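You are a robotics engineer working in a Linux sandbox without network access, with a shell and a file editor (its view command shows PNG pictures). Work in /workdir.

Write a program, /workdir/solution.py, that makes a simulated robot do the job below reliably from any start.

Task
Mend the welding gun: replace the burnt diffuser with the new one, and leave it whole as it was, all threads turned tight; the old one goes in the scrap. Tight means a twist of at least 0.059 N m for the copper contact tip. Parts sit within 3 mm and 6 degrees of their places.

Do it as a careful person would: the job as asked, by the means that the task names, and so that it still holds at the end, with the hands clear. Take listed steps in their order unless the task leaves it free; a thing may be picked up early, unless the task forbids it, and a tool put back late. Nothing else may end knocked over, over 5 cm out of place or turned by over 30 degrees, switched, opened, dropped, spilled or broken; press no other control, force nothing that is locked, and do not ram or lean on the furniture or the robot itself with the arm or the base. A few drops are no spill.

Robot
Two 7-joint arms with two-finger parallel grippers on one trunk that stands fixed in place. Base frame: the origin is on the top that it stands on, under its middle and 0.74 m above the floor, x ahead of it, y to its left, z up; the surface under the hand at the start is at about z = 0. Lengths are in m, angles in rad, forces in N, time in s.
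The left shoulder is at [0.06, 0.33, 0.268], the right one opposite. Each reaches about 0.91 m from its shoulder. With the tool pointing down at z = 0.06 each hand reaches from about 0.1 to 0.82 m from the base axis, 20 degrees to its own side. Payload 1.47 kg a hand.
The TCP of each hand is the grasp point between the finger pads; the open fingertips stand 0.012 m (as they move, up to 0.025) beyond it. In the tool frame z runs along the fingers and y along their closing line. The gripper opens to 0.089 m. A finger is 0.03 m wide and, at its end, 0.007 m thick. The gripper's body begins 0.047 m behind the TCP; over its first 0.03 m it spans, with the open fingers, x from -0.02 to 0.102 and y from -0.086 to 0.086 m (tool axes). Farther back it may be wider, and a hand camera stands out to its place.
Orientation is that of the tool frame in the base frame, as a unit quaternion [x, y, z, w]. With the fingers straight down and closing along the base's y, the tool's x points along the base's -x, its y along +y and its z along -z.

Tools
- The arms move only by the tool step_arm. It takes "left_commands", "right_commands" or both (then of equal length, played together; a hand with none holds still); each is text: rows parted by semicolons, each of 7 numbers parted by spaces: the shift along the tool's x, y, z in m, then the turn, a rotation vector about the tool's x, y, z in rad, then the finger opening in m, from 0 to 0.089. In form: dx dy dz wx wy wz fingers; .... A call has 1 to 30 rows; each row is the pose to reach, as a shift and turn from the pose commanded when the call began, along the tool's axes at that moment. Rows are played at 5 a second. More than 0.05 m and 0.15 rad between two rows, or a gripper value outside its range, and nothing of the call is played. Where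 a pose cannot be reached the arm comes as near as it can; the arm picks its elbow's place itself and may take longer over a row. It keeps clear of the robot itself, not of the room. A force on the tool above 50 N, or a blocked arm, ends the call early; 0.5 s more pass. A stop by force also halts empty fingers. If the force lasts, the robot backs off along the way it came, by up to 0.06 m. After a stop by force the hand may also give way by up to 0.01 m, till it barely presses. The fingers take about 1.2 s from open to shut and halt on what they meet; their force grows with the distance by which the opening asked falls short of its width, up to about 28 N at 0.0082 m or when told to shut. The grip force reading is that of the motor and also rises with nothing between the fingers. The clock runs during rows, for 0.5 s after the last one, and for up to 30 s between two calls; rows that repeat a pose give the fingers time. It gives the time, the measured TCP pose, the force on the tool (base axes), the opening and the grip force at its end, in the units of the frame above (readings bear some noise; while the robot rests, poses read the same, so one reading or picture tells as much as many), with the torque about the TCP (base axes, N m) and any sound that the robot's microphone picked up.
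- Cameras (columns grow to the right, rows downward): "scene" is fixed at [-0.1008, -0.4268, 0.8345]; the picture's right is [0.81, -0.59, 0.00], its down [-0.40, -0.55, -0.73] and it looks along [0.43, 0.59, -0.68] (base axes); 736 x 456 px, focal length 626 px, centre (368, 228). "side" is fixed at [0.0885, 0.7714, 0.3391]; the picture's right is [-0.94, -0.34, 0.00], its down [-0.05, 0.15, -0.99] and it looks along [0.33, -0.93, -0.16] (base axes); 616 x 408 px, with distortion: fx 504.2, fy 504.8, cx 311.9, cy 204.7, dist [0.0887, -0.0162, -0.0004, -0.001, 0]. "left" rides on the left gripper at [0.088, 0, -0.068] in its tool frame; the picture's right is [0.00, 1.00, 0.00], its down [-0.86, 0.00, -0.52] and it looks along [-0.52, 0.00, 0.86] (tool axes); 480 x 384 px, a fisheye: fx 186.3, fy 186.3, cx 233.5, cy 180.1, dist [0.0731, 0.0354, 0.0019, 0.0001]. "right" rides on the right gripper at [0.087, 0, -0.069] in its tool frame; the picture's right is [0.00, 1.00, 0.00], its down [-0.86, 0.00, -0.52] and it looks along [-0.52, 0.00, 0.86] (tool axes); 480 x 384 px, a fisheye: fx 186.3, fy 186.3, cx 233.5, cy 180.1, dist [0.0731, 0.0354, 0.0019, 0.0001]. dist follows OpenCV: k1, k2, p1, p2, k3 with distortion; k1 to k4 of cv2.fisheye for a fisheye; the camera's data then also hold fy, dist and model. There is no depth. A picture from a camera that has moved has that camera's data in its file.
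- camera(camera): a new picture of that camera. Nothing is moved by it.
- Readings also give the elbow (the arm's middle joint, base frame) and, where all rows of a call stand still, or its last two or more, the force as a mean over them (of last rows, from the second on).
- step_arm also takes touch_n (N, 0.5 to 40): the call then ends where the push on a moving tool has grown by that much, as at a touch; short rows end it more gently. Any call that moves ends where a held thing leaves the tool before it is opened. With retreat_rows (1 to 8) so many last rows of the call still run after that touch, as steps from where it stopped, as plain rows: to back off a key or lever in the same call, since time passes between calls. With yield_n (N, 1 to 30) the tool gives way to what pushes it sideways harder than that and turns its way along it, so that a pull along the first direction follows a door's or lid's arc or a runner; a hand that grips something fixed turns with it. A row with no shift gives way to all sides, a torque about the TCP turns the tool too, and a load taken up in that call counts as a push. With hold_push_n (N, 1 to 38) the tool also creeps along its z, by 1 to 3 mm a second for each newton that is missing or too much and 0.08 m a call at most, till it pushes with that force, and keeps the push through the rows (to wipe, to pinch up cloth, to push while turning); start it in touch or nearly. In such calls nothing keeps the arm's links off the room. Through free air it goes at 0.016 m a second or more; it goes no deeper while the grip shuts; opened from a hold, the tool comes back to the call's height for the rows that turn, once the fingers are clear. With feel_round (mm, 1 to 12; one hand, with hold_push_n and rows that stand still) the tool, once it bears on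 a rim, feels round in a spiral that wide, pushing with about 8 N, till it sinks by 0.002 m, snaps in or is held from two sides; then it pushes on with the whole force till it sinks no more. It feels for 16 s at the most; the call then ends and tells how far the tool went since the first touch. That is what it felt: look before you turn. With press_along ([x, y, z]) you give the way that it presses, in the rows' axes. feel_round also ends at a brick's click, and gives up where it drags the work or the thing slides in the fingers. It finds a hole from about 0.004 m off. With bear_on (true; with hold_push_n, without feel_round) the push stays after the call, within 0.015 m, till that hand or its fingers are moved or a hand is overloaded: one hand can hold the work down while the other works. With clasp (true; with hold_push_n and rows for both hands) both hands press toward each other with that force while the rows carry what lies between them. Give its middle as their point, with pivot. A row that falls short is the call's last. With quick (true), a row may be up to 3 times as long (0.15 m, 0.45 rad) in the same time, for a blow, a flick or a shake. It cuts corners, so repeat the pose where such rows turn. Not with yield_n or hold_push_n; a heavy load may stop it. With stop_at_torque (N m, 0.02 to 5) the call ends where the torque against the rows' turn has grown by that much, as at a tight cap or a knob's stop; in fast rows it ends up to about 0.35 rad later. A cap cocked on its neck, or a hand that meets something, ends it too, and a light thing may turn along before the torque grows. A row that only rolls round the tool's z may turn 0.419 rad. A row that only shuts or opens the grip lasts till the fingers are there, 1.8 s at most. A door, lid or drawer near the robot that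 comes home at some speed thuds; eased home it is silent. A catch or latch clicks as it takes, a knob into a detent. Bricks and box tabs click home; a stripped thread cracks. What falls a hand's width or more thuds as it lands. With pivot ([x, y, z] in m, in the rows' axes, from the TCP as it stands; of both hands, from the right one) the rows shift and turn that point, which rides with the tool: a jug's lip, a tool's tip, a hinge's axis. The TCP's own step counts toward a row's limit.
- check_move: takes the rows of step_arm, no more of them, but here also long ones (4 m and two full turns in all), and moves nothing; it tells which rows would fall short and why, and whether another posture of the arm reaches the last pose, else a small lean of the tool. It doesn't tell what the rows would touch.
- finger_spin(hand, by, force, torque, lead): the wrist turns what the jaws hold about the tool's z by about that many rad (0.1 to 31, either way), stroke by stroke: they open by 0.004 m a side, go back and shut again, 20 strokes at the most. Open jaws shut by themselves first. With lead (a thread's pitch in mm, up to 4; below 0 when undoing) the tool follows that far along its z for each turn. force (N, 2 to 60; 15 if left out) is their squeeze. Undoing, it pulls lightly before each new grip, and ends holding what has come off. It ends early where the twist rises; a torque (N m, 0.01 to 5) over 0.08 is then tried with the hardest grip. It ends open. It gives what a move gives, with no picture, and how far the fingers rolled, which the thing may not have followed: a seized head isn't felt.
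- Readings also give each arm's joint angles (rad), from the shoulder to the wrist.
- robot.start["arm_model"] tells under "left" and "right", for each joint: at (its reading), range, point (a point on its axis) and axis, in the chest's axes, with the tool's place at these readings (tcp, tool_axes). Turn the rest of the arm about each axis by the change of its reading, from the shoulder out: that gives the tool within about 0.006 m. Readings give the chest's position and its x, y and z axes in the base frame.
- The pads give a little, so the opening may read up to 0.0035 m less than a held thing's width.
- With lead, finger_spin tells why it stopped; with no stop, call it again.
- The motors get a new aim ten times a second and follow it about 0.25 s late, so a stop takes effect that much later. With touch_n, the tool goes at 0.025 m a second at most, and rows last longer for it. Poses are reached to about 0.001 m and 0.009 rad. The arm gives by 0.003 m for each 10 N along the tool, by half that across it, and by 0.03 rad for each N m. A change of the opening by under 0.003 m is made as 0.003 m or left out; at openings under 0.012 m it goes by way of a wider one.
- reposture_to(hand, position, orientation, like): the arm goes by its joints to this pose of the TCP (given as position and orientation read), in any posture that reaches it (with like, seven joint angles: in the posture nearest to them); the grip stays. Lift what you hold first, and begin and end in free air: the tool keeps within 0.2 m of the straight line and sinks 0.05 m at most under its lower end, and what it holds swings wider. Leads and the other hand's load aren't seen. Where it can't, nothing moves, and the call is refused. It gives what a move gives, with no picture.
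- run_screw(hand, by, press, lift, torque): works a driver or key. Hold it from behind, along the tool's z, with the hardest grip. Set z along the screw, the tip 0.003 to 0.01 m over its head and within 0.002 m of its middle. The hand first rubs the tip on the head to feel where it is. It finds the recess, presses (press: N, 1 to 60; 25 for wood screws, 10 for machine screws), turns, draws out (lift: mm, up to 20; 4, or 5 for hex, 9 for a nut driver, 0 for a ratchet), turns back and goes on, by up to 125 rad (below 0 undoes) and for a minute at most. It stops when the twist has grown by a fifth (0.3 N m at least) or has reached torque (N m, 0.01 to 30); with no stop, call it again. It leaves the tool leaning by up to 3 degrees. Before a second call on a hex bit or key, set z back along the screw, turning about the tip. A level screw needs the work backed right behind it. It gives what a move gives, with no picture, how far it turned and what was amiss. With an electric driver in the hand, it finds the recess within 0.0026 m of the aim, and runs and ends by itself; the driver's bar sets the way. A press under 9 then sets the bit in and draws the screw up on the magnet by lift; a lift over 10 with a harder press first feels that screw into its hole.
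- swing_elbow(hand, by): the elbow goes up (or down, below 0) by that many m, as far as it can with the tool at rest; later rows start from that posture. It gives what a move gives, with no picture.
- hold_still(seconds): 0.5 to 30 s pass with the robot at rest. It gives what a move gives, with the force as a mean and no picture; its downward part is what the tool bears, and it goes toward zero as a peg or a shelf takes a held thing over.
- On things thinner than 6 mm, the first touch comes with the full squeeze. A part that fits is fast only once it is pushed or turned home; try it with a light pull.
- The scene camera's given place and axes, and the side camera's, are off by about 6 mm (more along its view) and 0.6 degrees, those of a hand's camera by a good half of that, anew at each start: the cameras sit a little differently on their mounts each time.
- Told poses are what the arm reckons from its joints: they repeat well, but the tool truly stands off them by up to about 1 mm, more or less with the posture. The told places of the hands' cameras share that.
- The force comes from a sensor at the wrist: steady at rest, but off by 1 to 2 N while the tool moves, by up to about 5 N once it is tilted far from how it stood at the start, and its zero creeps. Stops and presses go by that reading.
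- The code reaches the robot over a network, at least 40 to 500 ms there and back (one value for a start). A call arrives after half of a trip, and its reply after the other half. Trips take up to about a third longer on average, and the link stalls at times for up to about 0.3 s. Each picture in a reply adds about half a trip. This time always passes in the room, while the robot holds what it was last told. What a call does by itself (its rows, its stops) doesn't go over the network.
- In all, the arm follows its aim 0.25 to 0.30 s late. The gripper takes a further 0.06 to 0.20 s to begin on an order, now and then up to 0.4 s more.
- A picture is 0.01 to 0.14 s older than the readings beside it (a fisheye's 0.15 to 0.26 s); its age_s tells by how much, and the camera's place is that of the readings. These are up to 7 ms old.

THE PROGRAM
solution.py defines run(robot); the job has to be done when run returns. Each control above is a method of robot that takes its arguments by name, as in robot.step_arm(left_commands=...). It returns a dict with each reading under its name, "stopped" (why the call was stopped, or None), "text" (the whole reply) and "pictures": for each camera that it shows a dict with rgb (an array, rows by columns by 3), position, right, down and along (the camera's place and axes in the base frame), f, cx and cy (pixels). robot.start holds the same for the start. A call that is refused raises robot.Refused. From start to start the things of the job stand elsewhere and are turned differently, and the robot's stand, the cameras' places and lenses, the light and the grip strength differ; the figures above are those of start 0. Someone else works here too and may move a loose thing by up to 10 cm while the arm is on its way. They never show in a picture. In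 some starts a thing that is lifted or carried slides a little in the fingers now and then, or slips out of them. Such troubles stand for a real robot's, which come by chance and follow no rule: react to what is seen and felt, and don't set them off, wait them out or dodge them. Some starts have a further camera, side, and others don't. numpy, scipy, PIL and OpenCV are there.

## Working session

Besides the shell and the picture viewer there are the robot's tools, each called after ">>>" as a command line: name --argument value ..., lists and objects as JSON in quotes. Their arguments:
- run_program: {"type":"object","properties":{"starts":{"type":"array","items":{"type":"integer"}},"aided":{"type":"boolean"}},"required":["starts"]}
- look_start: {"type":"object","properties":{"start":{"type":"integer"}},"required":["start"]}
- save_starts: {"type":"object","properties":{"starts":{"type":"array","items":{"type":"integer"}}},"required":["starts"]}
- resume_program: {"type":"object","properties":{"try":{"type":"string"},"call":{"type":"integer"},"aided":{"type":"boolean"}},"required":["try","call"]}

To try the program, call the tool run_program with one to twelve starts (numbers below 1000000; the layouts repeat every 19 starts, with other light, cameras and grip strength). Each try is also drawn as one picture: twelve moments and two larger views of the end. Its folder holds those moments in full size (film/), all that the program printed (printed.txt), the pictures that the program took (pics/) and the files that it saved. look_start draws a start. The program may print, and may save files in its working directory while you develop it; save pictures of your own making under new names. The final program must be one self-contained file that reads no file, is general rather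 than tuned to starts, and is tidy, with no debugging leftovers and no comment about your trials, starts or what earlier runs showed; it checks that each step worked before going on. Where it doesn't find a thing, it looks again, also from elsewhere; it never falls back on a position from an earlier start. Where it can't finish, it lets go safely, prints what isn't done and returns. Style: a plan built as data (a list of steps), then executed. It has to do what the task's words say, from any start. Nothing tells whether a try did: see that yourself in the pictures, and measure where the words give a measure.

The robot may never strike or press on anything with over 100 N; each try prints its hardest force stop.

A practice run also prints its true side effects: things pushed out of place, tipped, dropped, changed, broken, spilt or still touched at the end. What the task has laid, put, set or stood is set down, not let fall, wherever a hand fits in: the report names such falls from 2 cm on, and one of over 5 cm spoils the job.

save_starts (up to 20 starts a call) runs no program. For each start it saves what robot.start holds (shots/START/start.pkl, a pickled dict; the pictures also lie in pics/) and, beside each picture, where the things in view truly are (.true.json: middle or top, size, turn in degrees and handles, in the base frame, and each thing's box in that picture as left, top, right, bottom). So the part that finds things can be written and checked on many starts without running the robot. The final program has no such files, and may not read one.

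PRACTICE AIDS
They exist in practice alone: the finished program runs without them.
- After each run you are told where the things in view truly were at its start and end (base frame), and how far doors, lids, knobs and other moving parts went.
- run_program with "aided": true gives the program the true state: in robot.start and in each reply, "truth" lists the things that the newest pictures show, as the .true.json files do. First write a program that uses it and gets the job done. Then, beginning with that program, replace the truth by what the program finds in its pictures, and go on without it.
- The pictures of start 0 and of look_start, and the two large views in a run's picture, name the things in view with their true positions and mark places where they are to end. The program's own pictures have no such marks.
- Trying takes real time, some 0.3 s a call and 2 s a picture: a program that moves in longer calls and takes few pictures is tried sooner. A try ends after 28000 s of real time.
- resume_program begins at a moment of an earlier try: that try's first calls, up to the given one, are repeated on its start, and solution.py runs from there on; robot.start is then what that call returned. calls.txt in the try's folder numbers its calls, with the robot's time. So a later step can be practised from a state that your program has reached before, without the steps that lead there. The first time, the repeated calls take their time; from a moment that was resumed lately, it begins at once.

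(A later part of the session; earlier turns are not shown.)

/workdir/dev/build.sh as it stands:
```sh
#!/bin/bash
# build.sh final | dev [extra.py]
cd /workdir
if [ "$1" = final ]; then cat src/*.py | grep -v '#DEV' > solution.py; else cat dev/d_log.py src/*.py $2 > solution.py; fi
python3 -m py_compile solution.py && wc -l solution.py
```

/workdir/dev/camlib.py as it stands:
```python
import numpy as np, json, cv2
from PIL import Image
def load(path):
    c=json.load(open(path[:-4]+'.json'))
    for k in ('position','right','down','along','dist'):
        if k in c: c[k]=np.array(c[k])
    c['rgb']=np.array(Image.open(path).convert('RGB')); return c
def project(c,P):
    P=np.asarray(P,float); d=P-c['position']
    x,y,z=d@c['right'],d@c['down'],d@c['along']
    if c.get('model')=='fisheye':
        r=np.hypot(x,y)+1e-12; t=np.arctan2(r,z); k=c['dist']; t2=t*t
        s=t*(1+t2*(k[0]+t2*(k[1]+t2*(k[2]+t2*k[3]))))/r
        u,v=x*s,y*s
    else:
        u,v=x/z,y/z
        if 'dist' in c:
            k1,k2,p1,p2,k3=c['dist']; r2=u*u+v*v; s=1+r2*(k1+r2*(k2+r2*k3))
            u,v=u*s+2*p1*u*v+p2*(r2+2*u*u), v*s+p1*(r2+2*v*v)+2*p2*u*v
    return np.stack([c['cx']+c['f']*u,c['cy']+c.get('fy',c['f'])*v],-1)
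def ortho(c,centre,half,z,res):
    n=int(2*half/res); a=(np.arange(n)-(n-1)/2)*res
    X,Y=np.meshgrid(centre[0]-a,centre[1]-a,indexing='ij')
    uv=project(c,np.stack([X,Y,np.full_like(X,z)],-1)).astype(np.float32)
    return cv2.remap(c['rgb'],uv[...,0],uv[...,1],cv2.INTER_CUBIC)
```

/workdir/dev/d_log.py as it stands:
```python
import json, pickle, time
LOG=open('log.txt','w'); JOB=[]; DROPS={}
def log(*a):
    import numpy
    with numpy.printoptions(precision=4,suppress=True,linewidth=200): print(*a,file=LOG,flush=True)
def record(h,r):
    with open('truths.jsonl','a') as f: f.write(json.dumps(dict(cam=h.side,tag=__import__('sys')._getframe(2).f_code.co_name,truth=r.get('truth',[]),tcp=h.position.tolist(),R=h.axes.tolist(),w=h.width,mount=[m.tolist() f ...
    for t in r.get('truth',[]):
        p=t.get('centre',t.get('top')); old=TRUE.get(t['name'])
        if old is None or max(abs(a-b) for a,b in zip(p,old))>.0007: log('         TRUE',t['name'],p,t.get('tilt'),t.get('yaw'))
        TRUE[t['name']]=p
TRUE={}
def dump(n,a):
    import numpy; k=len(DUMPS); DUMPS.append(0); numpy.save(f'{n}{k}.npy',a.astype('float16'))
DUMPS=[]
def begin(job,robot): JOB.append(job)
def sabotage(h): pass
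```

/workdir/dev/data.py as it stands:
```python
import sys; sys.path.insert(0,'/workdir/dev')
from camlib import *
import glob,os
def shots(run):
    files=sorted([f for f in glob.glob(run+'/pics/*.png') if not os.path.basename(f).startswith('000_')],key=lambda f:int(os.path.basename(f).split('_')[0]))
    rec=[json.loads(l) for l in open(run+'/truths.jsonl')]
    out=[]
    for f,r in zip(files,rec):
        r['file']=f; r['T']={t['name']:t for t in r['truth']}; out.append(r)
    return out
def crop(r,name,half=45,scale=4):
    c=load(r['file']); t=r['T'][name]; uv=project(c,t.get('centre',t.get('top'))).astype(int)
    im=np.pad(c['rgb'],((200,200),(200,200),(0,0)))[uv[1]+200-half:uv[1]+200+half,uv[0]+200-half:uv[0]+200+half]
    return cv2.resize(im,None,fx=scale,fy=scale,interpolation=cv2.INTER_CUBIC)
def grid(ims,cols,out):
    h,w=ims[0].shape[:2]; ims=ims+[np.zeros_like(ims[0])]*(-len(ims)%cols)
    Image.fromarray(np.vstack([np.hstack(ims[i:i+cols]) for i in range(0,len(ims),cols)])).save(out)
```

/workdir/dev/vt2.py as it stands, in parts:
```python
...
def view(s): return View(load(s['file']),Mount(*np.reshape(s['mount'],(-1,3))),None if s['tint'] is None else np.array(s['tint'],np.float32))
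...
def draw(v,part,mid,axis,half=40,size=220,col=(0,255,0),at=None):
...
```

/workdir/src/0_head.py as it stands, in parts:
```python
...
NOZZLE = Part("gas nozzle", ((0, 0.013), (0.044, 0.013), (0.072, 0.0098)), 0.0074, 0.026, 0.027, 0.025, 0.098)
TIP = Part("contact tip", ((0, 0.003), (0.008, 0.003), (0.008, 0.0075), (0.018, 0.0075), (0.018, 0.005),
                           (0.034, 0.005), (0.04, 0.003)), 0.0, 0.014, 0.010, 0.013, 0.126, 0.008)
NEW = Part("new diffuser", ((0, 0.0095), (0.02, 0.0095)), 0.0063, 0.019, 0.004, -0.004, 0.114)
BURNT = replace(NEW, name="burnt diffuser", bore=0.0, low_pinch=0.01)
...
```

>>> run_program --starts '[70,71,72,73,74,75]'

```text
start 70: the program ran to its end; ended at 734 s after 471 calls; force stops 0; side effects: none; picture: runs/029_start70/film.png
truly, at the start (base frame, m): new diffuser middle [0.222, -0.118, 0.01], turned -120.0 degrees; copper contact tip middle [0.275, -0.15, 0.146], turned -90.0 degrees; gas nozzle middle [0.275, -0.15, 0.134], turned -90.0 degrees; scrap top [0.337, -0.033, 0.004], turned -155.0 degrees; leaflet middle [0.544, -0.139, 0.133], turned -89.0 degrees; scrap tray middle [0.337, -0.033, 0.013], turned -155.0 degrees
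truly, at the end (base frame, m): new diffuser middle [0.275, -0.15, 0.124], turned 75.0 degrees; copper contact tip middle [0.275, -0.15, 0.146], turned -8.0 degrees; gas nozzle middle [0.275, -0.15, 0.134], turned -99.0 degrees; burnt diffuser middle [0.34, -0.032, 0.014], turned -60.0 degrees; scrap top [0.337, -0.033, 0.004], turned -155.0 degrees; tip rest middle [0.38, -0.3, 0.009], turned -90.0 degrees; leaflet middle [0.544, -0.139, 0.133], turned -89.0 degrees
The gun is mended.

start 71: the program ran to its end; ended at 717 s after 442 calls; force stops 0; side effects: none; picture: runs/029_start71/film.png
truly, at the start (base frame, m): new diffuser middle [0.19, -0.001, 0.01], turned -6.0 degrees; copper contact tip middle [0.275, -0.05, 0.146], turned -90.0 degrees; gas nozzle middle [0.275, -0.05, 0.134], turned -90.0 degrees; scrap top [0.232, 0.155, 0.004], turned 84.0 degrees; scrap tray middle [0.232, 0.155, 0.013], turned 84.0 degrees; leaflet middle [0.596, -0.107, 0.133], turned -83.0 degrees; tip rest middle [0.38, -0.2, 0.009], turned -90.0 degrees
truly, at the end (base frame, m): new diffuser middle [0.275, -0.05, 0.124], turned -66.0 degrees; copper contact tip middle [0.275, -0.05, 0.146], turned -77.0 degrees; gas nozzle middle [0.275, -0.05, 0.134], turned -68.0 degrees; burnt diffuser middle [0.235, 0.156, 0.014], turned -46.0 degrees; scrap top [0.232, 0.155, 0.004], turned 84.0 degrees; tip rest middle [0.38, -0.2, 0.009], turned -90.0 degrees
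The gun is mended.

start 72: the program ran to its end; ended at 793 s after 446 calls; force stops 0; side effects: none; picture: runs/029_start72/film.png
truly, at the start (base frame, m): new diffuser middle [0.427, 0.066, 0.01], turned -167.0 degrees; copper contact tip middle [0.275, 0.05, 0.146], turned -90.0 degrees; gas nozzle middle [0.275, 0.05, 0.134], turned -90.0 degrees; scrap top [0.217, 0.168, 0.004], turned 144.0 degrees; tip rest middle [0.38, -0.1, 0.009], turned -90.0 degrees; leaflet middle [0.626, -0.031, 0.133], turned -94.0 degrees; scrap tray middle [0.217, 0.168, 0.013], turned 144.0 degrees
truly, at the end (base frame, m): new diffuser middle [0.275, 0.05, 0.124], turned -166.0 degrees; gas nozzle middle [0.275, 0.05, 0.134], turned -78.0 degrees; burnt diffuser middle [0.217, 0.166, 0.014], turned -90.0 degrees; scrap top [0.217, 0.168, 0.004], turned 144.0 degrees; scrap tray middle [0.217, 0.168, 0.013], turned 144.0 degrees
The gun is mended.

start 73: the program ran to its end; ended at 1145 s after 847 calls; force stops 0; side effects: none; picture: runs/029_start73/film.png
truly, at the start (base frame, m): new diffuser middle [0.307, 0.028, 0.01], turned 31.0 degrees; copper contact tip middle [0.275, -0.05, 0.146], turned -90.0 degrees; gas nozzle middle [0.275, -0.05, 0.134], turned -90.0 degrees; scrap top [0.163, 0.034, 0.004], turned 131.0 degrees; tip rest middle [0.38, -0.2, 0.009], turned -90.0 degrees; leaflet middle [0.582, -0.157, 0.133], turned -76.0 degrees
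truly, at the end (base frame, m): new diffuser middle [0.275, -0.049, 0.124], turned -135.0 degrees; copper contact tip middle [0.275, -0.05, 0.146], turned -78.0 degrees; gas nozzle middle [0.315, 0.06, 0.013], turned -13.0 degrees; burnt diffuser middle [0.167, 0.038, 0.014], turned 21.0 degrees; scrap top [0.163, 0.034, 0.004], turned 131.0 degrees; tip rest middle [0.38, -0.2, 0.009], turned -90.0 degrees
While trying to push the gas nozzle home: the gas nozzle slipped out of the fingers.
While trying to push the gas nozzle home: neither hand can get at the gas nozzle.
While trying to push the gas nozzle home: neither hand can get at the gas nozzle.
While trying to push the gas nozzle home: neither hand can get at the gas nozzle.
While trying to push the gas nozzle home: neither hand can get at the gas nozzle.
While trying to push the gas nozzle home: neither hand can get at the gas nozzle.
Not done: push the gas nozzle home; draw the hands clear.

start 74: the program ran to its end; ended at 911 s after 454 calls; force stops 0; side effects: none; picture: runs/029_start74/film.png
truly, at the start (base frame, m): new diffuser middle [0.352, -0.073, 0.01], turned 40.0 degrees; copper contact tip middle [0.225, 0.0, 0.146], turned -90.0 degrees; gas nozzle middle [0.225, 0.0, 0.134], turned -90.0 degrees; scrap top [0.278, 0.092, 0.004], turned -85.0 degrees; leaflet middle [0.526, -0.109, 0.133], turned -101.0 degrees; tip rest middle [0.33, -0.15, 0.009], turned -90.0 degrees; scrap tray middle [0.278, 0.092, 0.013], turned -85.0 degrees
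truly, at the end (base frame, m): new diffuser middle [0.226, 0.0, 0.124], turned -35.0 degrees; copper contact tip middle [0.225, 0.0, 0.146], turned -77.0 degrees; gas nozzle middle [0.225, 0.0, 0.134], turned -79.0 degrees; burnt diffuser middle [0.278, 0.092, 0.014], turned 59.0 degrees; scrap top [0.278, 0.092, 0.004], turned -85.0 degrees; welding wire carton middle [0.59, -0.46, 0.03], turned -94.0 degrees; tip rest middle [0.331, -0.15, 0.009], turned -91.0 degrees
The gun is mended.

start 75: the program ran to its end; ended at 815 s after 476 calls; force stops 0; side effects: none; picture: runs/029_start75/film.png
truly, at the start (base frame, m): new diffuser middle [0.125, 0.059, 0.01], turned -134.0 degrees; copper contact tip middle [0.275, 0.05, 0.146], turned -90.0 degrees; gas nozzle middle [0.275, 0.05, 0.134], turned -90.0 degrees; scrap top [0.331, 0.144, 0.004], turned 102.0 degrees; scrap tray middle [0.331, 0.144, 0.013], turned 102.0 degrees; leaflet middle [0.608, -0.009, 0.133], turned -102.0 degrees; tip rest middle [0.38, -0.1, 0.009], turned -90.0 degrees; tip dip tin middle [0.66, 0.45, 0.028], turned -78.0 degrees
truly, at the end (base frame, m): new diffuser middle [0.21, -0.102, 0.009], turned -44.0 degrees; gas nozzle middle [0.275, 0.05, 0.134], turned -97.0 degrees; burnt diffuser middle [0.331, 0.144, 0.014], turned -1.0 degrees; scrap top [0.331, 0.144, 0.004], turned 102.0 degrees; scrap tray middle [0.331, 0.144, 0.013], turned 102.0 degrees
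While trying to slip the new diffuser on: the new diffuser is not home.
The gun is mended.
```

View /workdir/runs/029_start75/film.png

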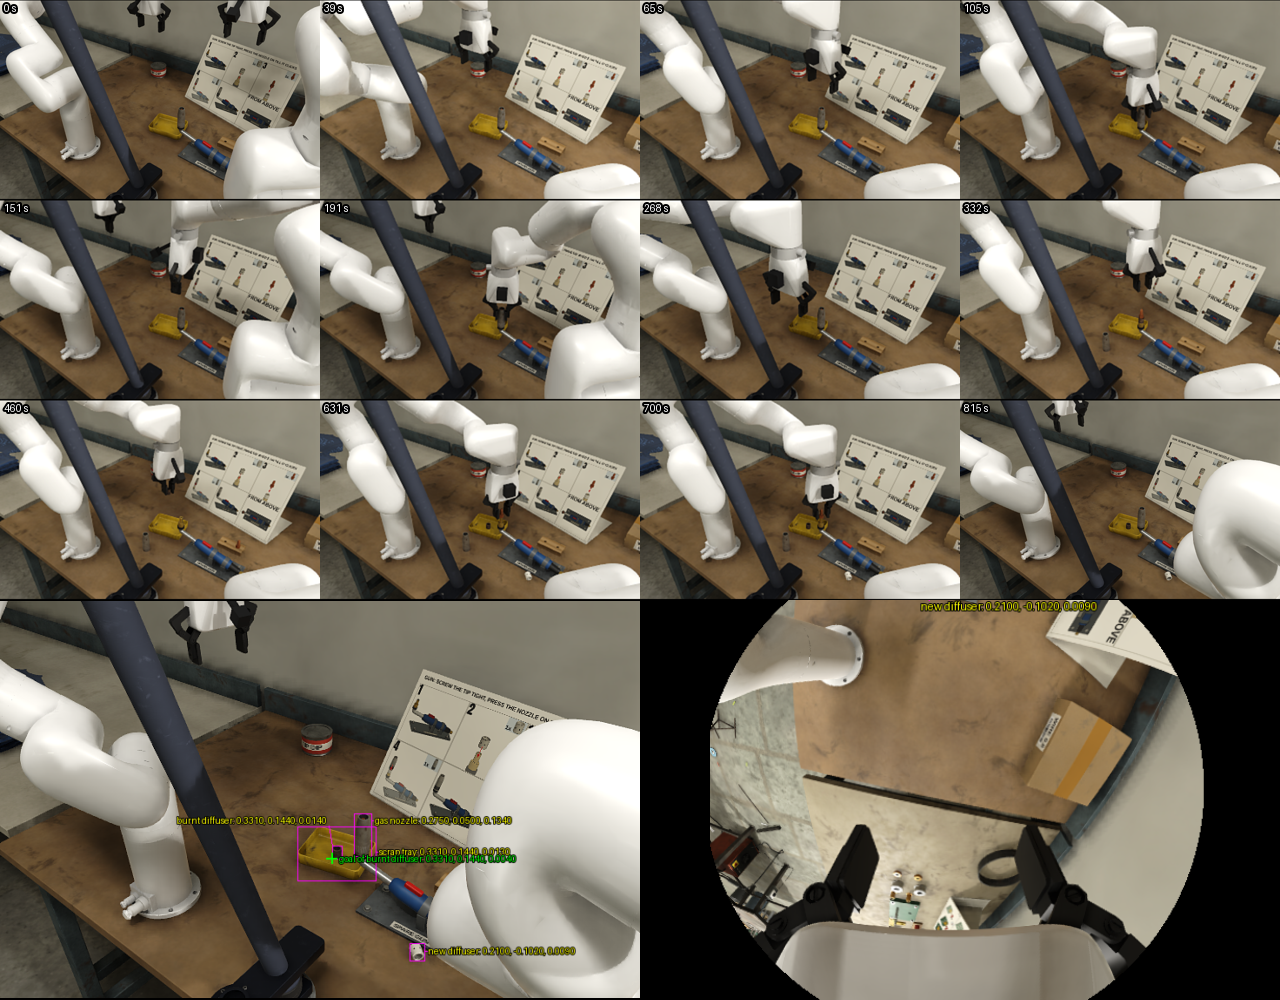

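```bash
cd /workdir; ls runs/029_start75 runs/029_start75/pics | head -80; wc runs/029_start75/calls.txt; sed -n 270,350p runs/029_start75/calls.txt | cut -c1-200
```

```text
runs/029_start75:
calls.txt
film
film.png
pics
printed.txt
solution.py

runs/029_start75/pics:
000_left.json
000_left.png
000_right.json
000_right.png
000_scene.json
000_scene.png
000_side.json
000_side.png
007_right.json
007_right.png
012_right.json
012_right.png
020_left.json
020_left.png
025_left.json
025_left.png
034_left.json
034_left.png
040_left.json
040_left.png
047_left.json
047_left.png
054_left.json
054_left.png
060_left.json
060_left.png
066_left.json
066_left.png
105_right.json
105_right.png
110_right.json
110_right.png
117_right.json
117_right.png
126_right.json
126_right.png
131_right.json
131_right.png
137_right.json
137_right.png
168_right.json
168_right.png
172_right.json
172_right.png
179_left.json
179_left.png
184_left.json
184_left.png
191_left.json
191_left.png
200_left.json
200_left.png
236_left.json
236_left.png
292_left.json
292_left.png
300_left.json
300_left.png
311_left.json
311_left.png
324_left.json
324_left.png
333_left.json
333_left.png
340_left.json
340_left.png
344_left.json
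344_left.png
383_left.json
383_left.png
387_left.json
 476 1904 9839 runs/029_start75/calls.txt
270 441.0 s camera
271 442.9 s step_arm
272 447.1 s step_arm
273 448.5 s step_arm
274 451.4 s step_arm
275 453.2 s step_arm
276 454.8 s step_arm
277 456.2 s step_arm
278 456.6 s check_move
279 458.1 s step_arm
280 459.5 s step_arm
281 460.5 s step_arm
282 460.8 s camera
283 462.3 s step_arm
284 462.8 s check_move
285 466.6 s step_arm
286 468.7 s step_arm
287 471.9 s step_arm
288 473.5 s step_arm
289 475.1 s step_arm
290 476.1 s step_arm
291 476.4 s camera
292 478.5 s step_arm
293 479.0 s check_move
294 481.4 s step_arm
295 483.4 s step_arm
296 484.4 s step_arm
297 484.6 s camera
298 485.8 s step_arm
299 489.0 s step_arm
300 490.0 s step_arm
301 490.2 s camera
302 492.1 s step_arm
303 493.8 s step_arm
304 495.9 s step_arm
305 499.1 s step_arm
306 500.5 s step_arm
307 501.6 s step_arm
308 505.1 s step_arm
309 506.7 s step_arm
310 508.3 s step_arm
311 510.2 s step_arm
312 511.2 s step_arm
313 512.6 s step_arm
314 516.1 s step_arm
315 517.7 s step_arm
316 519.2 s step_arm
317 520.7 s step_arm
318 522.2 s step_arm
319 525.2 s step_arm
320 527.0 s step_arm
321 528.6 s step_arm
322 530.0 s step_arm
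323 531.0 s step_arm
324 532.4 s step_arm
325 533.4 s step_arm
326 537.8 s step_arm
327 539.4 s step_arm
328 541.0 s step_arm
329 542.8 s step_arm
330 543.8 s step_arm
331 545.2 s step_arm
332 550.6 s step_arm
333 552.2 s step_arm
334 552.6 s check_move
335 554.5 s step_arm
336 556.3 s step_arm
337 557.3 s step_arm
338 557.5 s camera
339 558.6 s step_arm
340 561.8 s step_arm
341 562.9 s step_arm
342 563.2 s camera
343 565.1 s step_arm
344 566.5 s step_arm
345 568.5 s step_arm
346 573.2 s step_arm
347 575.0 s step_arm
348 576.4 s step_arm
349 583.2 s step_arm
350 584.5 s step_arm
```

```bash
cd /workdir; dev/build.sh dev
```

```text
1261 solution.py
```

>>> run_program --starts '[73,75]' --aided true

```text
start 73: the program ran to its end; ended at 758 s after 464 calls; force stops 0; side effects: none; picture: runs/030_start73/film.png
truly, at the start (base frame, m): new diffuser middle [0.307, 0.028, 0.01], turned 31.0 degrees; copper contact tip middle [0.275, -0.05, 0.146], turned -90.0 degrees; gas nozzle middle [0.275, -0.05, 0.134], turned -90.0 degrees; scrap top [0.163, 0.034, 0.004], turned 131.0 degrees; tip rest middle [0.38, -0.2, 0.009], turned -90.0 degrees; leaflet middle [0.582, -0.157, 0.133], turned -76.0 degrees
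truly, at the end (base frame, m): new diffuser middle [0.275, -0.05, 0.124], turned -134.0 degrees; copper contact tip middle [0.275, -0.05, 0.146], turned -78.0 degrees; gas nozzle middle [0.275, -0.05, 0.134], turned -77.0 degrees; burnt diffuser middle [0.167, 0.036, 0.014], turned -15.0 degrees; scrap top [0.163, 0.034, 0.004], turned 131.0 degrees; tip rest middle [0.38, -0.2, 0.009], turned -90.0 degrees
The gun is mended.

start 75: the program ran to its end; ended at 771 s after 447 calls; force stops 0; side effects: none; picture: runs/030_start75/film.png
truly, at the start (base frame, m): new diffuser middle [0.125, 0.059, 0.01], turned -134.0 degrees; copper contact tip middle [0.275, 0.05, 0.146], turned -90.0 degrees; gas nozzle middle [0.275, 0.05, 0.134], turned -90.0 degrees; scrap top [0.331, 0.144, 0.004], turned 102.0 degrees; scrap tray middle [0.331, 0.144, 0.013], turned 102.0 degrees; leaflet middle [0.608, -0.009, 0.133], turned -102.0 degrees; tip rest middle [0.38, -0.1, 0.009], turned -90.0 degrees; tip dip tin middle [0.66, 0.45, 0.028], turned -78.0 degrees
truly, at the end (base frame, m): new diffuser middle [0.275, 0.05, 0.124], turned 136.0 degrees; gas nozzle middle [0.275, 0.05, 0.134], turned -99.0 degrees; burnt diffuser middle [0.332, 0.143, 0.014], turned 15.0 degrees; scrap top [0.331, 0.144, 0.004], turned 102.0 degrees; scrap tray middle [0.331, 0.144, 0.013], turned 102.0 degrees
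The gun is mended.
```

```bash
cd /workdir; cat > dev/probe.py <<'EOF'
def run(robot):
    s=robot.start
    print(s.get('text','')[:0], {k:s.get(k) for k in ('t','left_position','left_force','left_grip_width','right_position','right_force','right_grip_width','stopped','heard')})
    seen={}
    for c in ('left','right','scene'):
        r=robot.camera(camera=c)
        for t in r.get('truth',[]):
            if t['name'] in ('new diffuser','gas nozzle','copper contact tip','burnt diffuser'): seen[t['name']]=(t.get('centre'),t.get('tilt'))
    print(seen)
EOF
cp dev/probe.py solution.py
```

```text
(no output)
```

>>> resume_program --try "029_start75" --call 308 --aided true

```text
start 75: the program ran to its end; ended at 506 s after 3 calls; force stops 0; side effects: diffuser new is still touched; picture: runs/031_start75/film.png
truly, at the start (base frame, m): new diffuser middle [0.125, 0.059, 0.01], turned -134.0 degrees; copper contact tip middle [0.275, 0.05, 0.146], turned -90.0 degrees; gas nozzle middle [0.275, 0.05, 0.134], turned -90.0 degrees; scrap top [0.331, 0.144, 0.004], turned 102.0 degrees; scrap tray middle [0.331, 0.144, 0.013], turned 102.0 degrees; leaflet middle [0.608, -0.009, 0.133], turned -102.0 degrees; tip rest middle [0.38, -0.1, 0.009], turned -90.0 degrees; tip dip tin middle [0.66, 0.45, 0.028], turned -78.0 degrees
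truly, at the end (base frame, m): new diffuser middle [0.275, 0.049, 0.144], turned 136.0 degrees; copper contact tip middle [0.379, -0.124, 0.03], turned -150.0 degrees; gas nozzle middle [0.191, 0.14, 0.036], turned -95.0 degrees; burnt diffuser middle [0.331, 0.144, 0.014], turned -1.0 degrees; scrap top [0.331, 0.144, 0.004], turned 102.0 degrees; scrap tray middle [0.331, 0.144, 0.013], turned 102.0 degrees; tip rest middle [0.38, -0.1, 0.009], turned -90.0 degrees; leaflet middle [0.608, -0.009, 0.133], turned -102.0 degrees
 {'t': 505.1, 'left_position': [0.2741, 0.0503, 0.1585], 'left_force': [-0.1, 1.2, 0.0], 'left_grip_width': 0.018, 'right_position': [0.3291, -0.4199, 0.3605], 'right_force': [0.1, 0.4, 0.0], 'right_grip_width': 0.0887, 'stopped': "stopped in row 14 (left hand): the force on the tool changed by as much as was asked; the commanded pose now lies on the row's line, as far along as the tool got", 'heard': None}
{'new diffuser': ([0.275, 0.049, 0.144], 0), 'copper contact tip': ([0.379, -0.124, 0.03], 0), 'gas nozzle': ([0.191, 0.14, 0.036], 0), 'burnt diffuser': ([0.331, 0.144, 0.014], 0)}
```

>>> resume_program --try "029_start75" --call 314 --aided true

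```text
start 75: the program ran to its end; ended at 517 s after 3 calls; force stops 0; side effects: diffuser new is still touched; picture: runs/032_start75/film.png
truly, at the start (base frame, m): new diffuser middle [0.125, 0.059, 0.01], turned -134.0 degrees; copper contact tip middle [0.275, 0.05, 0.146], turned -90.0 degrees; gas nozzle middle [0.275, 0.05, 0.134], turned -90.0 degrees; scrap top [0.331, 0.144, 0.004], turned 102.0 degrees; scrap tray middle [0.331, 0.144, 0.013], turned 102.0 degrees; leaflet middle [0.608, -0.009, 0.133], turned -102.0 degrees; tip rest middle [0.38, -0.1, 0.009], turned -90.0 degrees; tip dip tin middle [0.66, 0.45, 0.028], turned -78.0 degrees
truly, at the end (base frame, m): new diffuser middle [0.27, 0.043, 0.139], turned 143.0 degrees; copper contact tip middle [0.379, -0.124, 0.03], turned -150.0 degrees; gas nozzle middle [0.191, 0.14, 0.036], turned -95.0 degrees; burnt diffuser middle [0.331, 0.144, 0.014], turned -1.0 degrees; scrap top [0.331, 0.144, 0.004], turned 102.0 degrees; scrap tray middle [0.331, 0.144, 0.013], turned 102.0 degrees; tip rest middle [0.38, -0.1, 0.009], turned -90.0 degrees; leaflet middle [0.608, -0.009, 0.133], turned -102.0 degrees
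 {'t': 516.1, 'left_position': [0.2741, 0.0505, 0.1757], 'left_force': [0.2, 1.2, 0.1], 'left_grip_width': 0.0, 'right_position': [0.3291, -0.4199, 0.3605], 'right_force': [0.1, 0.5, 0.2], 'right_grip_width': 0.0887, 'stopped': "stopped in row 14 (left hand): the force on the tool changed by as much as was asked; the commanded pose now lies on the row's line, as far along as the tool got", 'heard': None}
{'new diffuser': ([0.27, 0.043, 0.139], 47), 'copper contact tip': ([0.379, -0.124, 0.03], 0), 'gas nozzle': ([0.191, 0.14, 0.036], 0), 'burnt diffuser': ([0.331, 0.144, 0.014], 0)}
```

>>> resume_program --try "029_start75" --call 326 --aided true

```text
start 75: the program ran to its end; ended at 539 s after 3 calls; force stops 0; side effects: diffuser new is still touched; picture: runs/033_start75/film.png
truly, at the start (base frame, m): new diffuser middle [0.125, 0.059, 0.01], turned -134.0 degrees; copper contact tip middle [0.275, 0.05, 0.146], turned -90.0 degrees; gas nozzle middle [0.275, 0.05, 0.134], turned -90.0 degrees; scrap top [0.331, 0.144, 0.004], turned 102.0 degrees; scrap tray middle [0.331, 0.144, 0.013], turned 102.0 degrees; leaflet middle [0.608, -0.009, 0.133], turned -102.0 degrees; tip rest middle [0.38, -0.1, 0.009], turned -90.0 degrees; tip dip tin middle [0.66, 0.45, 0.028], turned -78.0 degrees
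truly, at the end (base frame, m): new diffuser middle [0.271, 0.043, 0.146], turned 151.0 degrees; copper contact tip middle [0.379, -0.124, 0.03], turned -150.0 degrees; gas nozzle middle [0.191, 0.14, 0.036], turned -95.0 degrees; burnt diffuser middle [0.331, 0.144, 0.014], turned -1.0 degrees; scrap top [0.331, 0.144, 0.004], turned 102.0 degrees; scrap tray middle [0.331, 0.144, 0.013], turned 102.0 degrees; tip rest middle [0.38, -0.1, 0.009], turned -90.0 degrees; leaflet middle [0.608, -0.009, 0.133], turned -102.0 degrees
 {'t': 537.8, 'left_position': [0.2738, 0.0503, 0.1493], 'left_force': [0.0, 0.5, -1.1], 'left_grip_width': 0.0184, 'right_position': [0.3291, -0.4199, 0.3605], 'right_force': [0.1, 0.3, 0.1], 'right_grip_width': 0.0887, 'stopped': "stopped in row 18 (left hand): the force on the tool changed by as much as was asked; the commanded pose now lies on the row's line, as far along as the tool got", 'heard': None}
{'new diffuser': ([0.271, 0.043, 0.146], 46), 'copper contact tip': ([0.379, -0.124, 0.03], 0), 'gas nozzle': ([0.191, 0.14, 0.036], 0), 'burnt diffuser': ([0.331, 0.144, 0.014], 0)}
```

>>> resume_program --try "029_start75" --call 307 --aided true

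```text
start 75: the program ran to its end; ended at 503 s after 3 calls; force stops 0; side effects: diffuser new is still touched; picture: runs/034_start75/film.png
truly, at the start (base frame, m): new diffuser middle [0.125, 0.059, 0.01], turned -134.0 degrees; copper contact tip middle [0.275, 0.05, 0.146], turned -90.0 degrees; gas nozzle middle [0.275, 0.05, 0.134], turned -90.0 degrees; scrap top [0.331, 0.144, 0.004], turned 102.0 degrees; scrap tray middle [0.331, 0.144, 0.013], turned 102.0 degrees; leaflet middle [0.608, -0.009, 0.133], turned -102.0 degrees; tip rest middle [0.38, -0.1, 0.009], turned -90.0 degrees; tip dip tin middle [0.66, 0.45, 0.028], turned -78.0 degrees
truly, at the end (base frame, m): new diffuser middle [0.274, 0.049, 0.166], turned 136.0 degrees; copper contact tip middle [0.379, -0.124, 0.03], turned -150.0 degrees; gas nozzle middle [0.191, 0.14, 0.036], turned -95.0 degrees; burnt diffuser middle [0.331, 0.144, 0.014], turned -1.0 degrees; scrap top [0.331, 0.144, 0.004], turned 102.0 degrees; scrap tray middle [0.331, 0.144, 0.013], turned 102.0 degrees; tip rest middle [0.38, -0.1, 0.009], turned -90.0 degrees; leaflet middle [0.608, -0.009, 0.133], turned -102.0 degrees
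 {'t': 501.6, 'left_position': [0.2738, 0.0503, 0.1805], 'left_force': [0.2, 1.0, -0.7], 'left_grip_width': 0.018, 'right_position': [0.3291, -0.4199, 0.3605], 'right_force': [0.1, 0.4, -0.1], 'right_grip_width': 0.0887, 'stopped': None, 'heard': None}
{'new diffuser': ([0.274, 0.049, 0.166], 0), 'copper contact tip': ([0.379, -0.124, 0.03], 0), 'gas nozzle': ([0.191, 0.14, 0.036], 0), 'burnt diffuser': ([0.331, 0.144, 0.014], 0)}
```

```bash
cd /workdir; grep -h "sunk\|feel \|top new" runs/02[57]_start*/log.txt runs/030*/log.txt | head -120
```

```text
   feel 0
   sunk [ 0.0012 -0.0013 -0.0125] 0.0447
   feel 0
   sunk [-0.0003 -0.0008 -0.0346] 0.1433
   top new diffuser 0.13419999999999999
   feel 0
   sunk [ 0.0008 -0.0031 -0.0057] 0.1655
   sunk [ 0.0001 -0.0001 -0.07  ] 0.1622
   sunk [-0.0002  0.0001 -0.012 ] 0.0451
   feel 0
   sunk [ 0.0009 -0.0008 -0.035 ] 0.1431
   top new diffuser 0.13419999999999999
   feel 0
   sunk [ 0.0028 -0.0004 -0.0056] 0.1654
   sunk [-0.0002 -0.0005 -0.0694] 0.1627
   sunk [ 0.0002  0.0001 -0.0122] 0.0458
   feel 0
   sunk [ 0.0003  0.0023 -0.0349] 0.143
   top new diffuser 0.13429999999999997
   sunk [ 0.0011  0.0009 -0.0058] 0.1653
   sunk [ 0.0006  0.0011 -0.0691] 0.1628
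   sunk [-0.      0.0003 -0.0118] 0.0446
   feel 0
   sunk [-0.0009 -0.0002 -0.0354] 0.1426
   top new diffuser 0.13409999999999997
   feel 0
   sunk [-0.0015 -0.0005 -0.0059] 0.1651
   sunk [ 0.0002 -0.0001 -0.0704] 0.1615
   sunk [-0.0003  0.     -0.0122] 0.045
   feel 0
   sunk [-0.0003  0.0007 -0.0348] 0.1432
   top new diffuser 0.1341
   feel 0
   sunk [ 0.0008  0.001  -0.0056] 0.1653
   sunk [-0.0001  0.0006 -0.0687] 0.1634
   feel 0
   sunk [-0.0033  0.0021 -0.0119] 0.0459
   feel 0
   sunk [-0.0011  0.0019 -0.0351] 0.1432
   top new diffuser 0.13419999999999999
   feel 0
   sunk [-0.0015  0.0028 -0.0057] 0.1681
   sunk [-0.0004 -0.0002 -0.068 ] 0.164
   feel 0
   sunk [-0.0018  0.0028 -0.012 ] 0.0447
   feel 0
   sunk [-0.0002  0.0001 -0.0352] 0.1428
   top new diffuser 0.1344
   feel 0
   sunk [-0.0015  0.0021 -0.0057] 0.1654
   sunk [-0.0006 -0.0001 -0.0691] 0.1629
   sunk [ 0.0005 -0.     -0.0121] 0.0444
   feel 0
   feel 0.0025
   sunk [ 0.0009  0.0019 -0.0347] 0.1434
   top new diffuser 0.13399999999999998
   feel 0
   sunk [-0.0001  0.0014 -0.006 ] 0.1655
   sunk [-0.0004  0.0008 -0.0704] 0.1615
   sunk [ 0.     -0.0001 -0.012 ] 0.0437
   feel 0
   sunk [-0.0022  0.0007 -0.0347] 0.1433
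   top new diffuser 0.13409999999999997
   feel 0
   sunk [-0.0032  0.0019 -0.0056] 0.1652
   sunk [-0.0005  0.0002 -0.0672] 0.1648
   sunk [ 0.0004 -0.0001 -0.0121] 0.0444
   feel 0
   sunk [-0.0012 -0.0013 -0.0346] 0.1435
   top new diffuser 0.1339
   feel 0
   sunk [-0.0015 -0.0005 -0.0058] 0.1656
   feel 0
   sunk [-0.0006 -0.0002 -0.0762] 0.1558
   feel 0
   sunk [-0.0013 -0.0007 -0.0119] 0.0447
   feel 0
   sunk [ 0.0001 -0.0002 -0.0352] 0.1426
   top new diffuser 0.1341
   sunk [-0.     -0.0007 -0.0057] 0.1653
   sunk [ 0.0004  0.0002 -0.0685] 0.1636
   sunk [ 0.0003  0.0002 -0.0106] 0.0462
   sunk [ 0.0002  0.0003 -0.0353] 0.1427
   top new diffuser 0.13419999999999999
   feel 0
   sunk [ 0.0015 -0.0021 -0.0056] 0.1654
   sunk [-0.0004  0.0003 -0.0696] 0.1624
   sunk [ 0.0002 -0.0001 -0.012 ] 0.0471
   sunk [-0.0001  0.0005 -0.0356] 0.1422
   top new diffuser 0.1339
   sunk [-0.0002  0.0007 -0.0058] 0.1678
   sunk [-0.0002  0.0003 -0.0695] 0.1627
   sunk [ 0.0004 -0.0002 -0.0119] 0.0444
   feel 0
   sunk [ 0.0012  0.     -0.035 ] 0.1429
   top new diffuser 0.13399999999999998
   sunk [-0.      0.0005 -0.0056] 0.1658
   sunk [-0.0002 -0.0001 -0.0698] 0.1623
   sunk [-0.0003  0.0001 -0.0119] 0.0451
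   sunk [ 0.0002  0.0004 -0.0356] 0.1424
   top new diffuser 0.1341
   sunk [-0.0007 -0.0001 -0.0056] 0.165
   sunk [-0.0002  0.0001 -0.0712] 0.1609
   sunk [ 0.     -0.0002 -0.0121] 0.0439
   feel 0
   sunk [-0.0008  0.0004 -0.0345] 0.1434
   top new diffuser 0.1339
   sunk [-0.0004  0.0002 -0.0056] 0.1656
   sunk [-0.0007  0.     -0.0704] 0.1616
   sunk [-0.0003 -0.     -0.0123] 0.0445
   feel 0
   sunk [-0.0007  0.0009 -0.0347] 0.1433
   top new diffuser 0.13419999999999999
   sunk [-0.0002  0.0003 -0.0059] 0.1659
   sunk [-0.0001  0.0002 -0.0703] 0.1617
   sunk [-0.0002  0.0002 -0.0118] 0.0445
   sunk [-0.     -0.0002 -0.0353] 0.1426
   top new diffuser 0.1341
   sunk [ 0.0001 -0.0002 -0.0057] 0.1656
   sunk [-0.0001 -0.0002 -0.0694] 0.1626
```

```bash
cd /workdir; cat dev/vt2.py; cat dev/x2.py; cat dev/sub.py; cat dev/sumry.py; nproc; free -g | head -2
```

```text
import sys; sys.path.insert(0,'/workdir/dev')
from data import *
def log(*a): pass
def dump(*a): pass
for f in sorted(glob.glob('/workdir/src/*.py')): exec(open(f).read())
np.set_printoptions(precision=4,suppress=True,linewidth=160)
def view(s): return View(load(s['file']),Mount(*np.reshape(s['mount'],(-1,3))),None if s['tint'] is None else np.array(s['tint'],np.float32))
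def C(t): return np.array(t.get('centre',t.get('top')))
def draw(v,part,mid,axis,half=40,size=220,col=(0,255,0),at=None):
    im=v.picture['rgb']; uv=v.pixels(mid if at is None else at).astype(int); k=size/2/half
    im=cv2.resize(np.pad(im,((300,300),(300,300),(0,0)))[uv[1]+300-half:uv[1]+300+half,uv[0]+300-half:uv[0]+300+half],(size,size),interpolation=cv2.INTER_CUBIC)
    if part is None: return im
    s=mid-v.origin
    for q in v.pixels(mid+outline(part,axis,s/np.linalg.norm(s),0,0).reshape(-1,3)[::2]):
        x,y=((q-uv+half+.5)*k).astype(int); cv2.circle(im,(int(x),int(y)),1,col,-1)
    return im
def run(robot):
    import random
    job=Job(robot); job.survey(); job.calibrate('left'); job.calibrate('right'); rnd=random.Random(int(abs(job.hand.gun[0])*1e7)); names={NOZZLE:'gas nozzle',TIP:'copper contact tip',BURNT:'burnt diffuser',NEW:'new diffuser'}
    job.places[NEW]=Place(State.STANDING,np.array(TRUE['new diffuser'])*[1,1,0])
    for part in (NOZZLE,TIP,BURNT,NEW):
      try:
        for i in range(3):
            if job.places[part].state is not State.HELD: (job.pick if part is NEW else job.take_off)(part)
        h=job.hand; goal={TIP:job.bench.rest.middle,BURNT:job.bench.tray.middle,NEW:h.gun}.get(part)
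        if goal is None: goal=job.bench.free_spots(h)[0]
        h.rise_clear(); a=h.aim; b=at_height(goal,SAFE_Z); h.move(a+(b-a)*rnd.uniform(.0,.7)); h.load=None; h.opening=part.opening; h.move(b,step=.02); h.park()
        job.places[part]=Place(State.LOST); TRUE.pop(names[part],None); job.tour()
        if names[part] not in TRUE:
            for c in ('scene',): 
                for t in robot.camera(camera=c)['truth']:
                    if t['name']==names[part]: print(part.name,'only in scene',t['centre'])
            print(part.name,'gone'); continue
        p=np.array(TRUE[names[part]]); print(part.name[:3],p,end='; ')
        if p[2]<.06 and p[2]>0:
            job.look_closely(p+[rnd.uniform(-.008,.008),rnd.uniform(-.008,.008),0]); job.places[part]=Place(State.STANDING,p*[1,1,0])
        elif part is not NEW: break
      except Trouble as e: print('T',e); job.recover()
def sub(f,a,b):
    f='/workdir/src/'+f; s=open(f).read(); assert s.count(a)==1,(f,a,s.count(a)); open(f,'w').write(s.replace(a,b))
import sys,glob,re
for r in sorted(glob.glob(f'/workdir/runs/{sys.argv[1]}_*'),key=lambda s:int(s.split('start')[-1])):
    L=open(r+'/log.txt').read().split('\n'); o=[r.split('start')[-1]+f"(L{int(r.split('start')[-1])%19})"]; step=''
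    for l in L:
        w=l.split()
        if not w: continue
        if w[0]=='calib': o.append(f'cal{w[2]}/{float(w[-1]):.2f}')
        if w[0]=='candidate': o.append('c')
        if w[0]=='bring' and ('HELD' in l): o.append('|'+w[2][:3] if w[1]!='burnt' else '|old')
        if w[0]=='bring' and ('LOST' in l or 'LYING' in l): o.append(w[3])
        if w[0]=='pose' and 'lean=0.0' not in l and 'None' not in l: o.append('LEAN')
        if w[0]=='pose' and w[-1]=='None': o.append('NOPOSE')
        if w[0]=='feel': o.append('f'+w[1].replace('0.00',''))
        if w[0]=='sunk': v=[float(x) for x in re.findall(r'-?\d*\.\d*',l)]; o.append(f's{(v[0]**2+v[1]**2)**.5*1e3:.1f}')
        if w[0]=='tight': o.append(f'T{(int(w[1])+float(w[2]))/2:.2f}/{float(w[3]):.2f}')
        if w[0]=='top': o.append(f'{float(w[-1])*1e3:.1f}')
        if w[0]=='strokes': o.append('st'+w[1])
        if w[0]=='TROUBLE': o.append('['+l[8:]+']')
        for s in ('snap','crack','thud'):
            if s in w: o.append(s)
    print(*o)
2
               total        used        free      shared  buff/cache   available
Mem:               3           0           3           0           0           3
```

```bash
cd /workdir; cat dev/data.py; cat > dev/a28.py <<'EOF'
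from vt2 import *
NM={'gas nozzle':NOZZLE,'copper contact tip':TIP,'burnt diffuser':BURNT,'new diffuser':NEW}
def cases():
    out=[]
    for r in sorted(glob.glob('/workdir/runs/028_*')):
        S=shots(r); first=S[:4]; rest=[s for s in S[4:] if s['tag'] in('tour','look_closely')]
        groups=[]
        for s in rest:
            if s['tag']=='tour' and (not groups or len(groups[-1]['tour'])==4): groups.append(dict(tour=[],close=[]))
            groups[-1]['tour' if s['tag']=='tour' else 'close'].append(s)
        for g,name in zip(groups,NM):
            T={}
            for s in g['tour']+g['close']: T.update(s['T'])
            out.append(dict(run=r[-2:],name=name,part=NM[name],first=first,T=T,S=S,**g))
    return out
if __name__=='__main__':
    for c in cases():
        t=c['T'].get(c['name']); print(c['run'],c['name'][:6],len(c['close']),t and (t['centre'],t.get('tilt'),t.get('yaw')))
    print(t)
EOF
cd dev; python3 a28.py
```

```text
import sys; sys.path.insert(0,'/workdir/dev')
from camlib import *
import glob,os
def shots(run):
    files=sorted([f for f in glob.glob(run+'/pics/*.png') if not os.path.basename(f).startswith('000_')],key=lambda f:int(os.path.basename(f).split('_')[0]))
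    rec=[json.loads(l) for l in open(run+'/truths.jsonl')]
    out=[]
    for f,r in zip(files,rec):
        r['file']=f; r['T']={t['name']:t for t in r['truth']}; out.append(r)
    return out
def crop(r,name,half=45,scale=4):
    c=load(r['file']); t=r['T'][name]; uv=project(c,t.get('centre',t.get('top'))).astype(int)
    im=np.pad(c['rgb'],((200,200),(200,200),(0,0)))[uv[1]+200-half:uv[1]+200+half,uv[0]+200-half:uv[0]+200+half]
    return cv2.resize(im,None,fx=scale,fy=scale,interpolation=cv2.INTER_CUBIC)
def grid(ims,cols,out):
    h,w=ims[0].shape[:2]; ims=ims+[np.zeros_like(ims[0])]*(-len(ims)%cols)
    Image.fromarray(np.vstack([np.hstack(ims[i:i+cols]) for i in range(0,len(ims),cols)])).save(out)
58 gas no 2 ([0.261, 0.035, 0.036], 0, -67.0)
58 copper 2 ([0.225, -0.014, 0.01], 77, 157.0)
58 burnt  2 ([0.413, 0.0, 0.009], 90, 147.0)
58 new di 2 ([0.192, -0.07, 0.015], 90, 57.0)
59 gas no 2 ([0.038, 0.215, 0.013], 90, -140.0)
59 copper 2 ([0.361, -0.058, 0.007], 97, -160.0)
59 burnt  2 ([0.61, 0.413, 0.009], 90, -8.0)
59 new di 2 ([0.249, 0.124, 0.009], 90, 163.0)
60 gas no 2 ([0.334, -0.004, 0.013], 90, -85.0)
60 copper 2 ([0.261, -0.146, 0.007], 97, -108.0)
60 burnt  2 ([0.197, 0.341, 0.009], 90, -179.0)
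60 new di 2 ([0.083, 0.074, 0.01], 0, 106.0)
61 gas no 2 ([0.291, 0.009, 0.013], 90, -97.0)
61 copper 2 ([0.335, -0.135, 0.02], 0, 90.0)
61 burnt  2 ([0.394, 0.268, 0.009], 90, -47.0)
61 new di 2 ([0.249, -0.001, 0.01], 0, 113.0)
62 gas no 2 ([0.18, -0.023, 0.013], 90, 174.0)
62 copper 2 ([0.226, -0.163, 0.01], 77, 165.0)
62 burnt  2 ([0.416, -0.181, 0.009], 90, 179.0)
62 new di 0 ([-0.024, -0.281, 0.009], 90, -120.0)
63 gas no 2 ([0.215, 0.014, 0.013], 90, -155.0)
63 copper 2 ([0.33, -0.131, 0.02], 0, 90.0)
63 burnt  2 ([0.433, 0.03, 0.01], 0, -88.0)
64 gas no 2 ([0.155, 0.046, 0.013], 90, -133.0)
64 copper 2 ([0.284, -0.236, 0.007], 97, 20.0)
64 burnt  2 ([0.114, 0.013, 0.01], 180, -153.0)
64 new di 2 ([0.196, -0.081, 0.01], 0, 117.0)
65 gas no 2 ([0.281, -0.155, 0.013], 90, 0.0)
65 copper 2 ([0.257, -0.04, 0.026], 14, -88.0)
65 burnt  2 ([0.218, 0.062, 0.014], 0, -89.0)
65 new di 2 ([0.46, 0.174, 0.009], 90, -72.0)
66 gas no 2 ([0.202, 0.028, 0.013], 90, -91.0)
66 copper 2 ([0.343, -0.086, 0.007], 97, -24.0)
66 burnt  2 ([0.3, -0.048, 0.01], 180, 43.0)
66 new di 0 ([0.28, -1.668, -0.731], 90, -90.0)
67 gas no 2 ([0.392, 0.199, 0.013], 90, -36.0)
67 copper 2 ([0.374, -0.115, 0.025], 100, -141.0)
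67 burnt  2 ([0.209, 0.141, 0.013], 90, -113.0)
67 new di 2 ([0.096, 0.145, 0.009], 90, -54.0)
68 gas no 2 ([0.293, 0.059, 0.013], 90, -151.0)
68 copper 2 ([0.326, -0.122, 0.02], 0, -89.0)
68 burnt  2 ([0.292, 0.1, 0.01], 180, -1.0)
68 new di 2 ([0.213, -0.233, 0.009], 90, -79.0)
69 gas no 2 ([0.208, 0.081, 0.013], 90, -158.0)
69 copper 2 ([0.3, 0.026, 0.007], 97, -179.0)
69 burnt  2 ([0.325, 0.137, 0.013], 90, 178.0)
69 new di 2 ([0.059, 0.253, 0.009], 90, 81.0)
{'name': 'new diffuser', 'centre': [0.059, 0.253, 0.009], 'size': [0.019, 0.019, 0.02], 'yaw': 81.0, 'tilt': 90, 'foot_top_z': [-0.004, 0.023]}
```

```bash
cd /workdir/dev; cat > b28.py <<'EOF'
from a28 import *
ims=[]
cs=[c for c in cases() if len(c['close'])==2]
for name in NM:
  row=[]
  for c in cs:
    if c['name']!=name: continue
    s=c['close'][0]; t=c['T'][name]; im=draw(view(s),None,C(t),None,half=50 if name=='gas nozzle' else 36,size=130).copy(); cv2.putText(im,c['run'],(2,12),0,.4,(255,255,0)); row.append(im)
  ims+=row+[np.zeros_like(row[0])]*(12-len(row))
grid(ims,12,'../view/b28.png')
EOF
python3 b28.py
```

```text
(no output)
```

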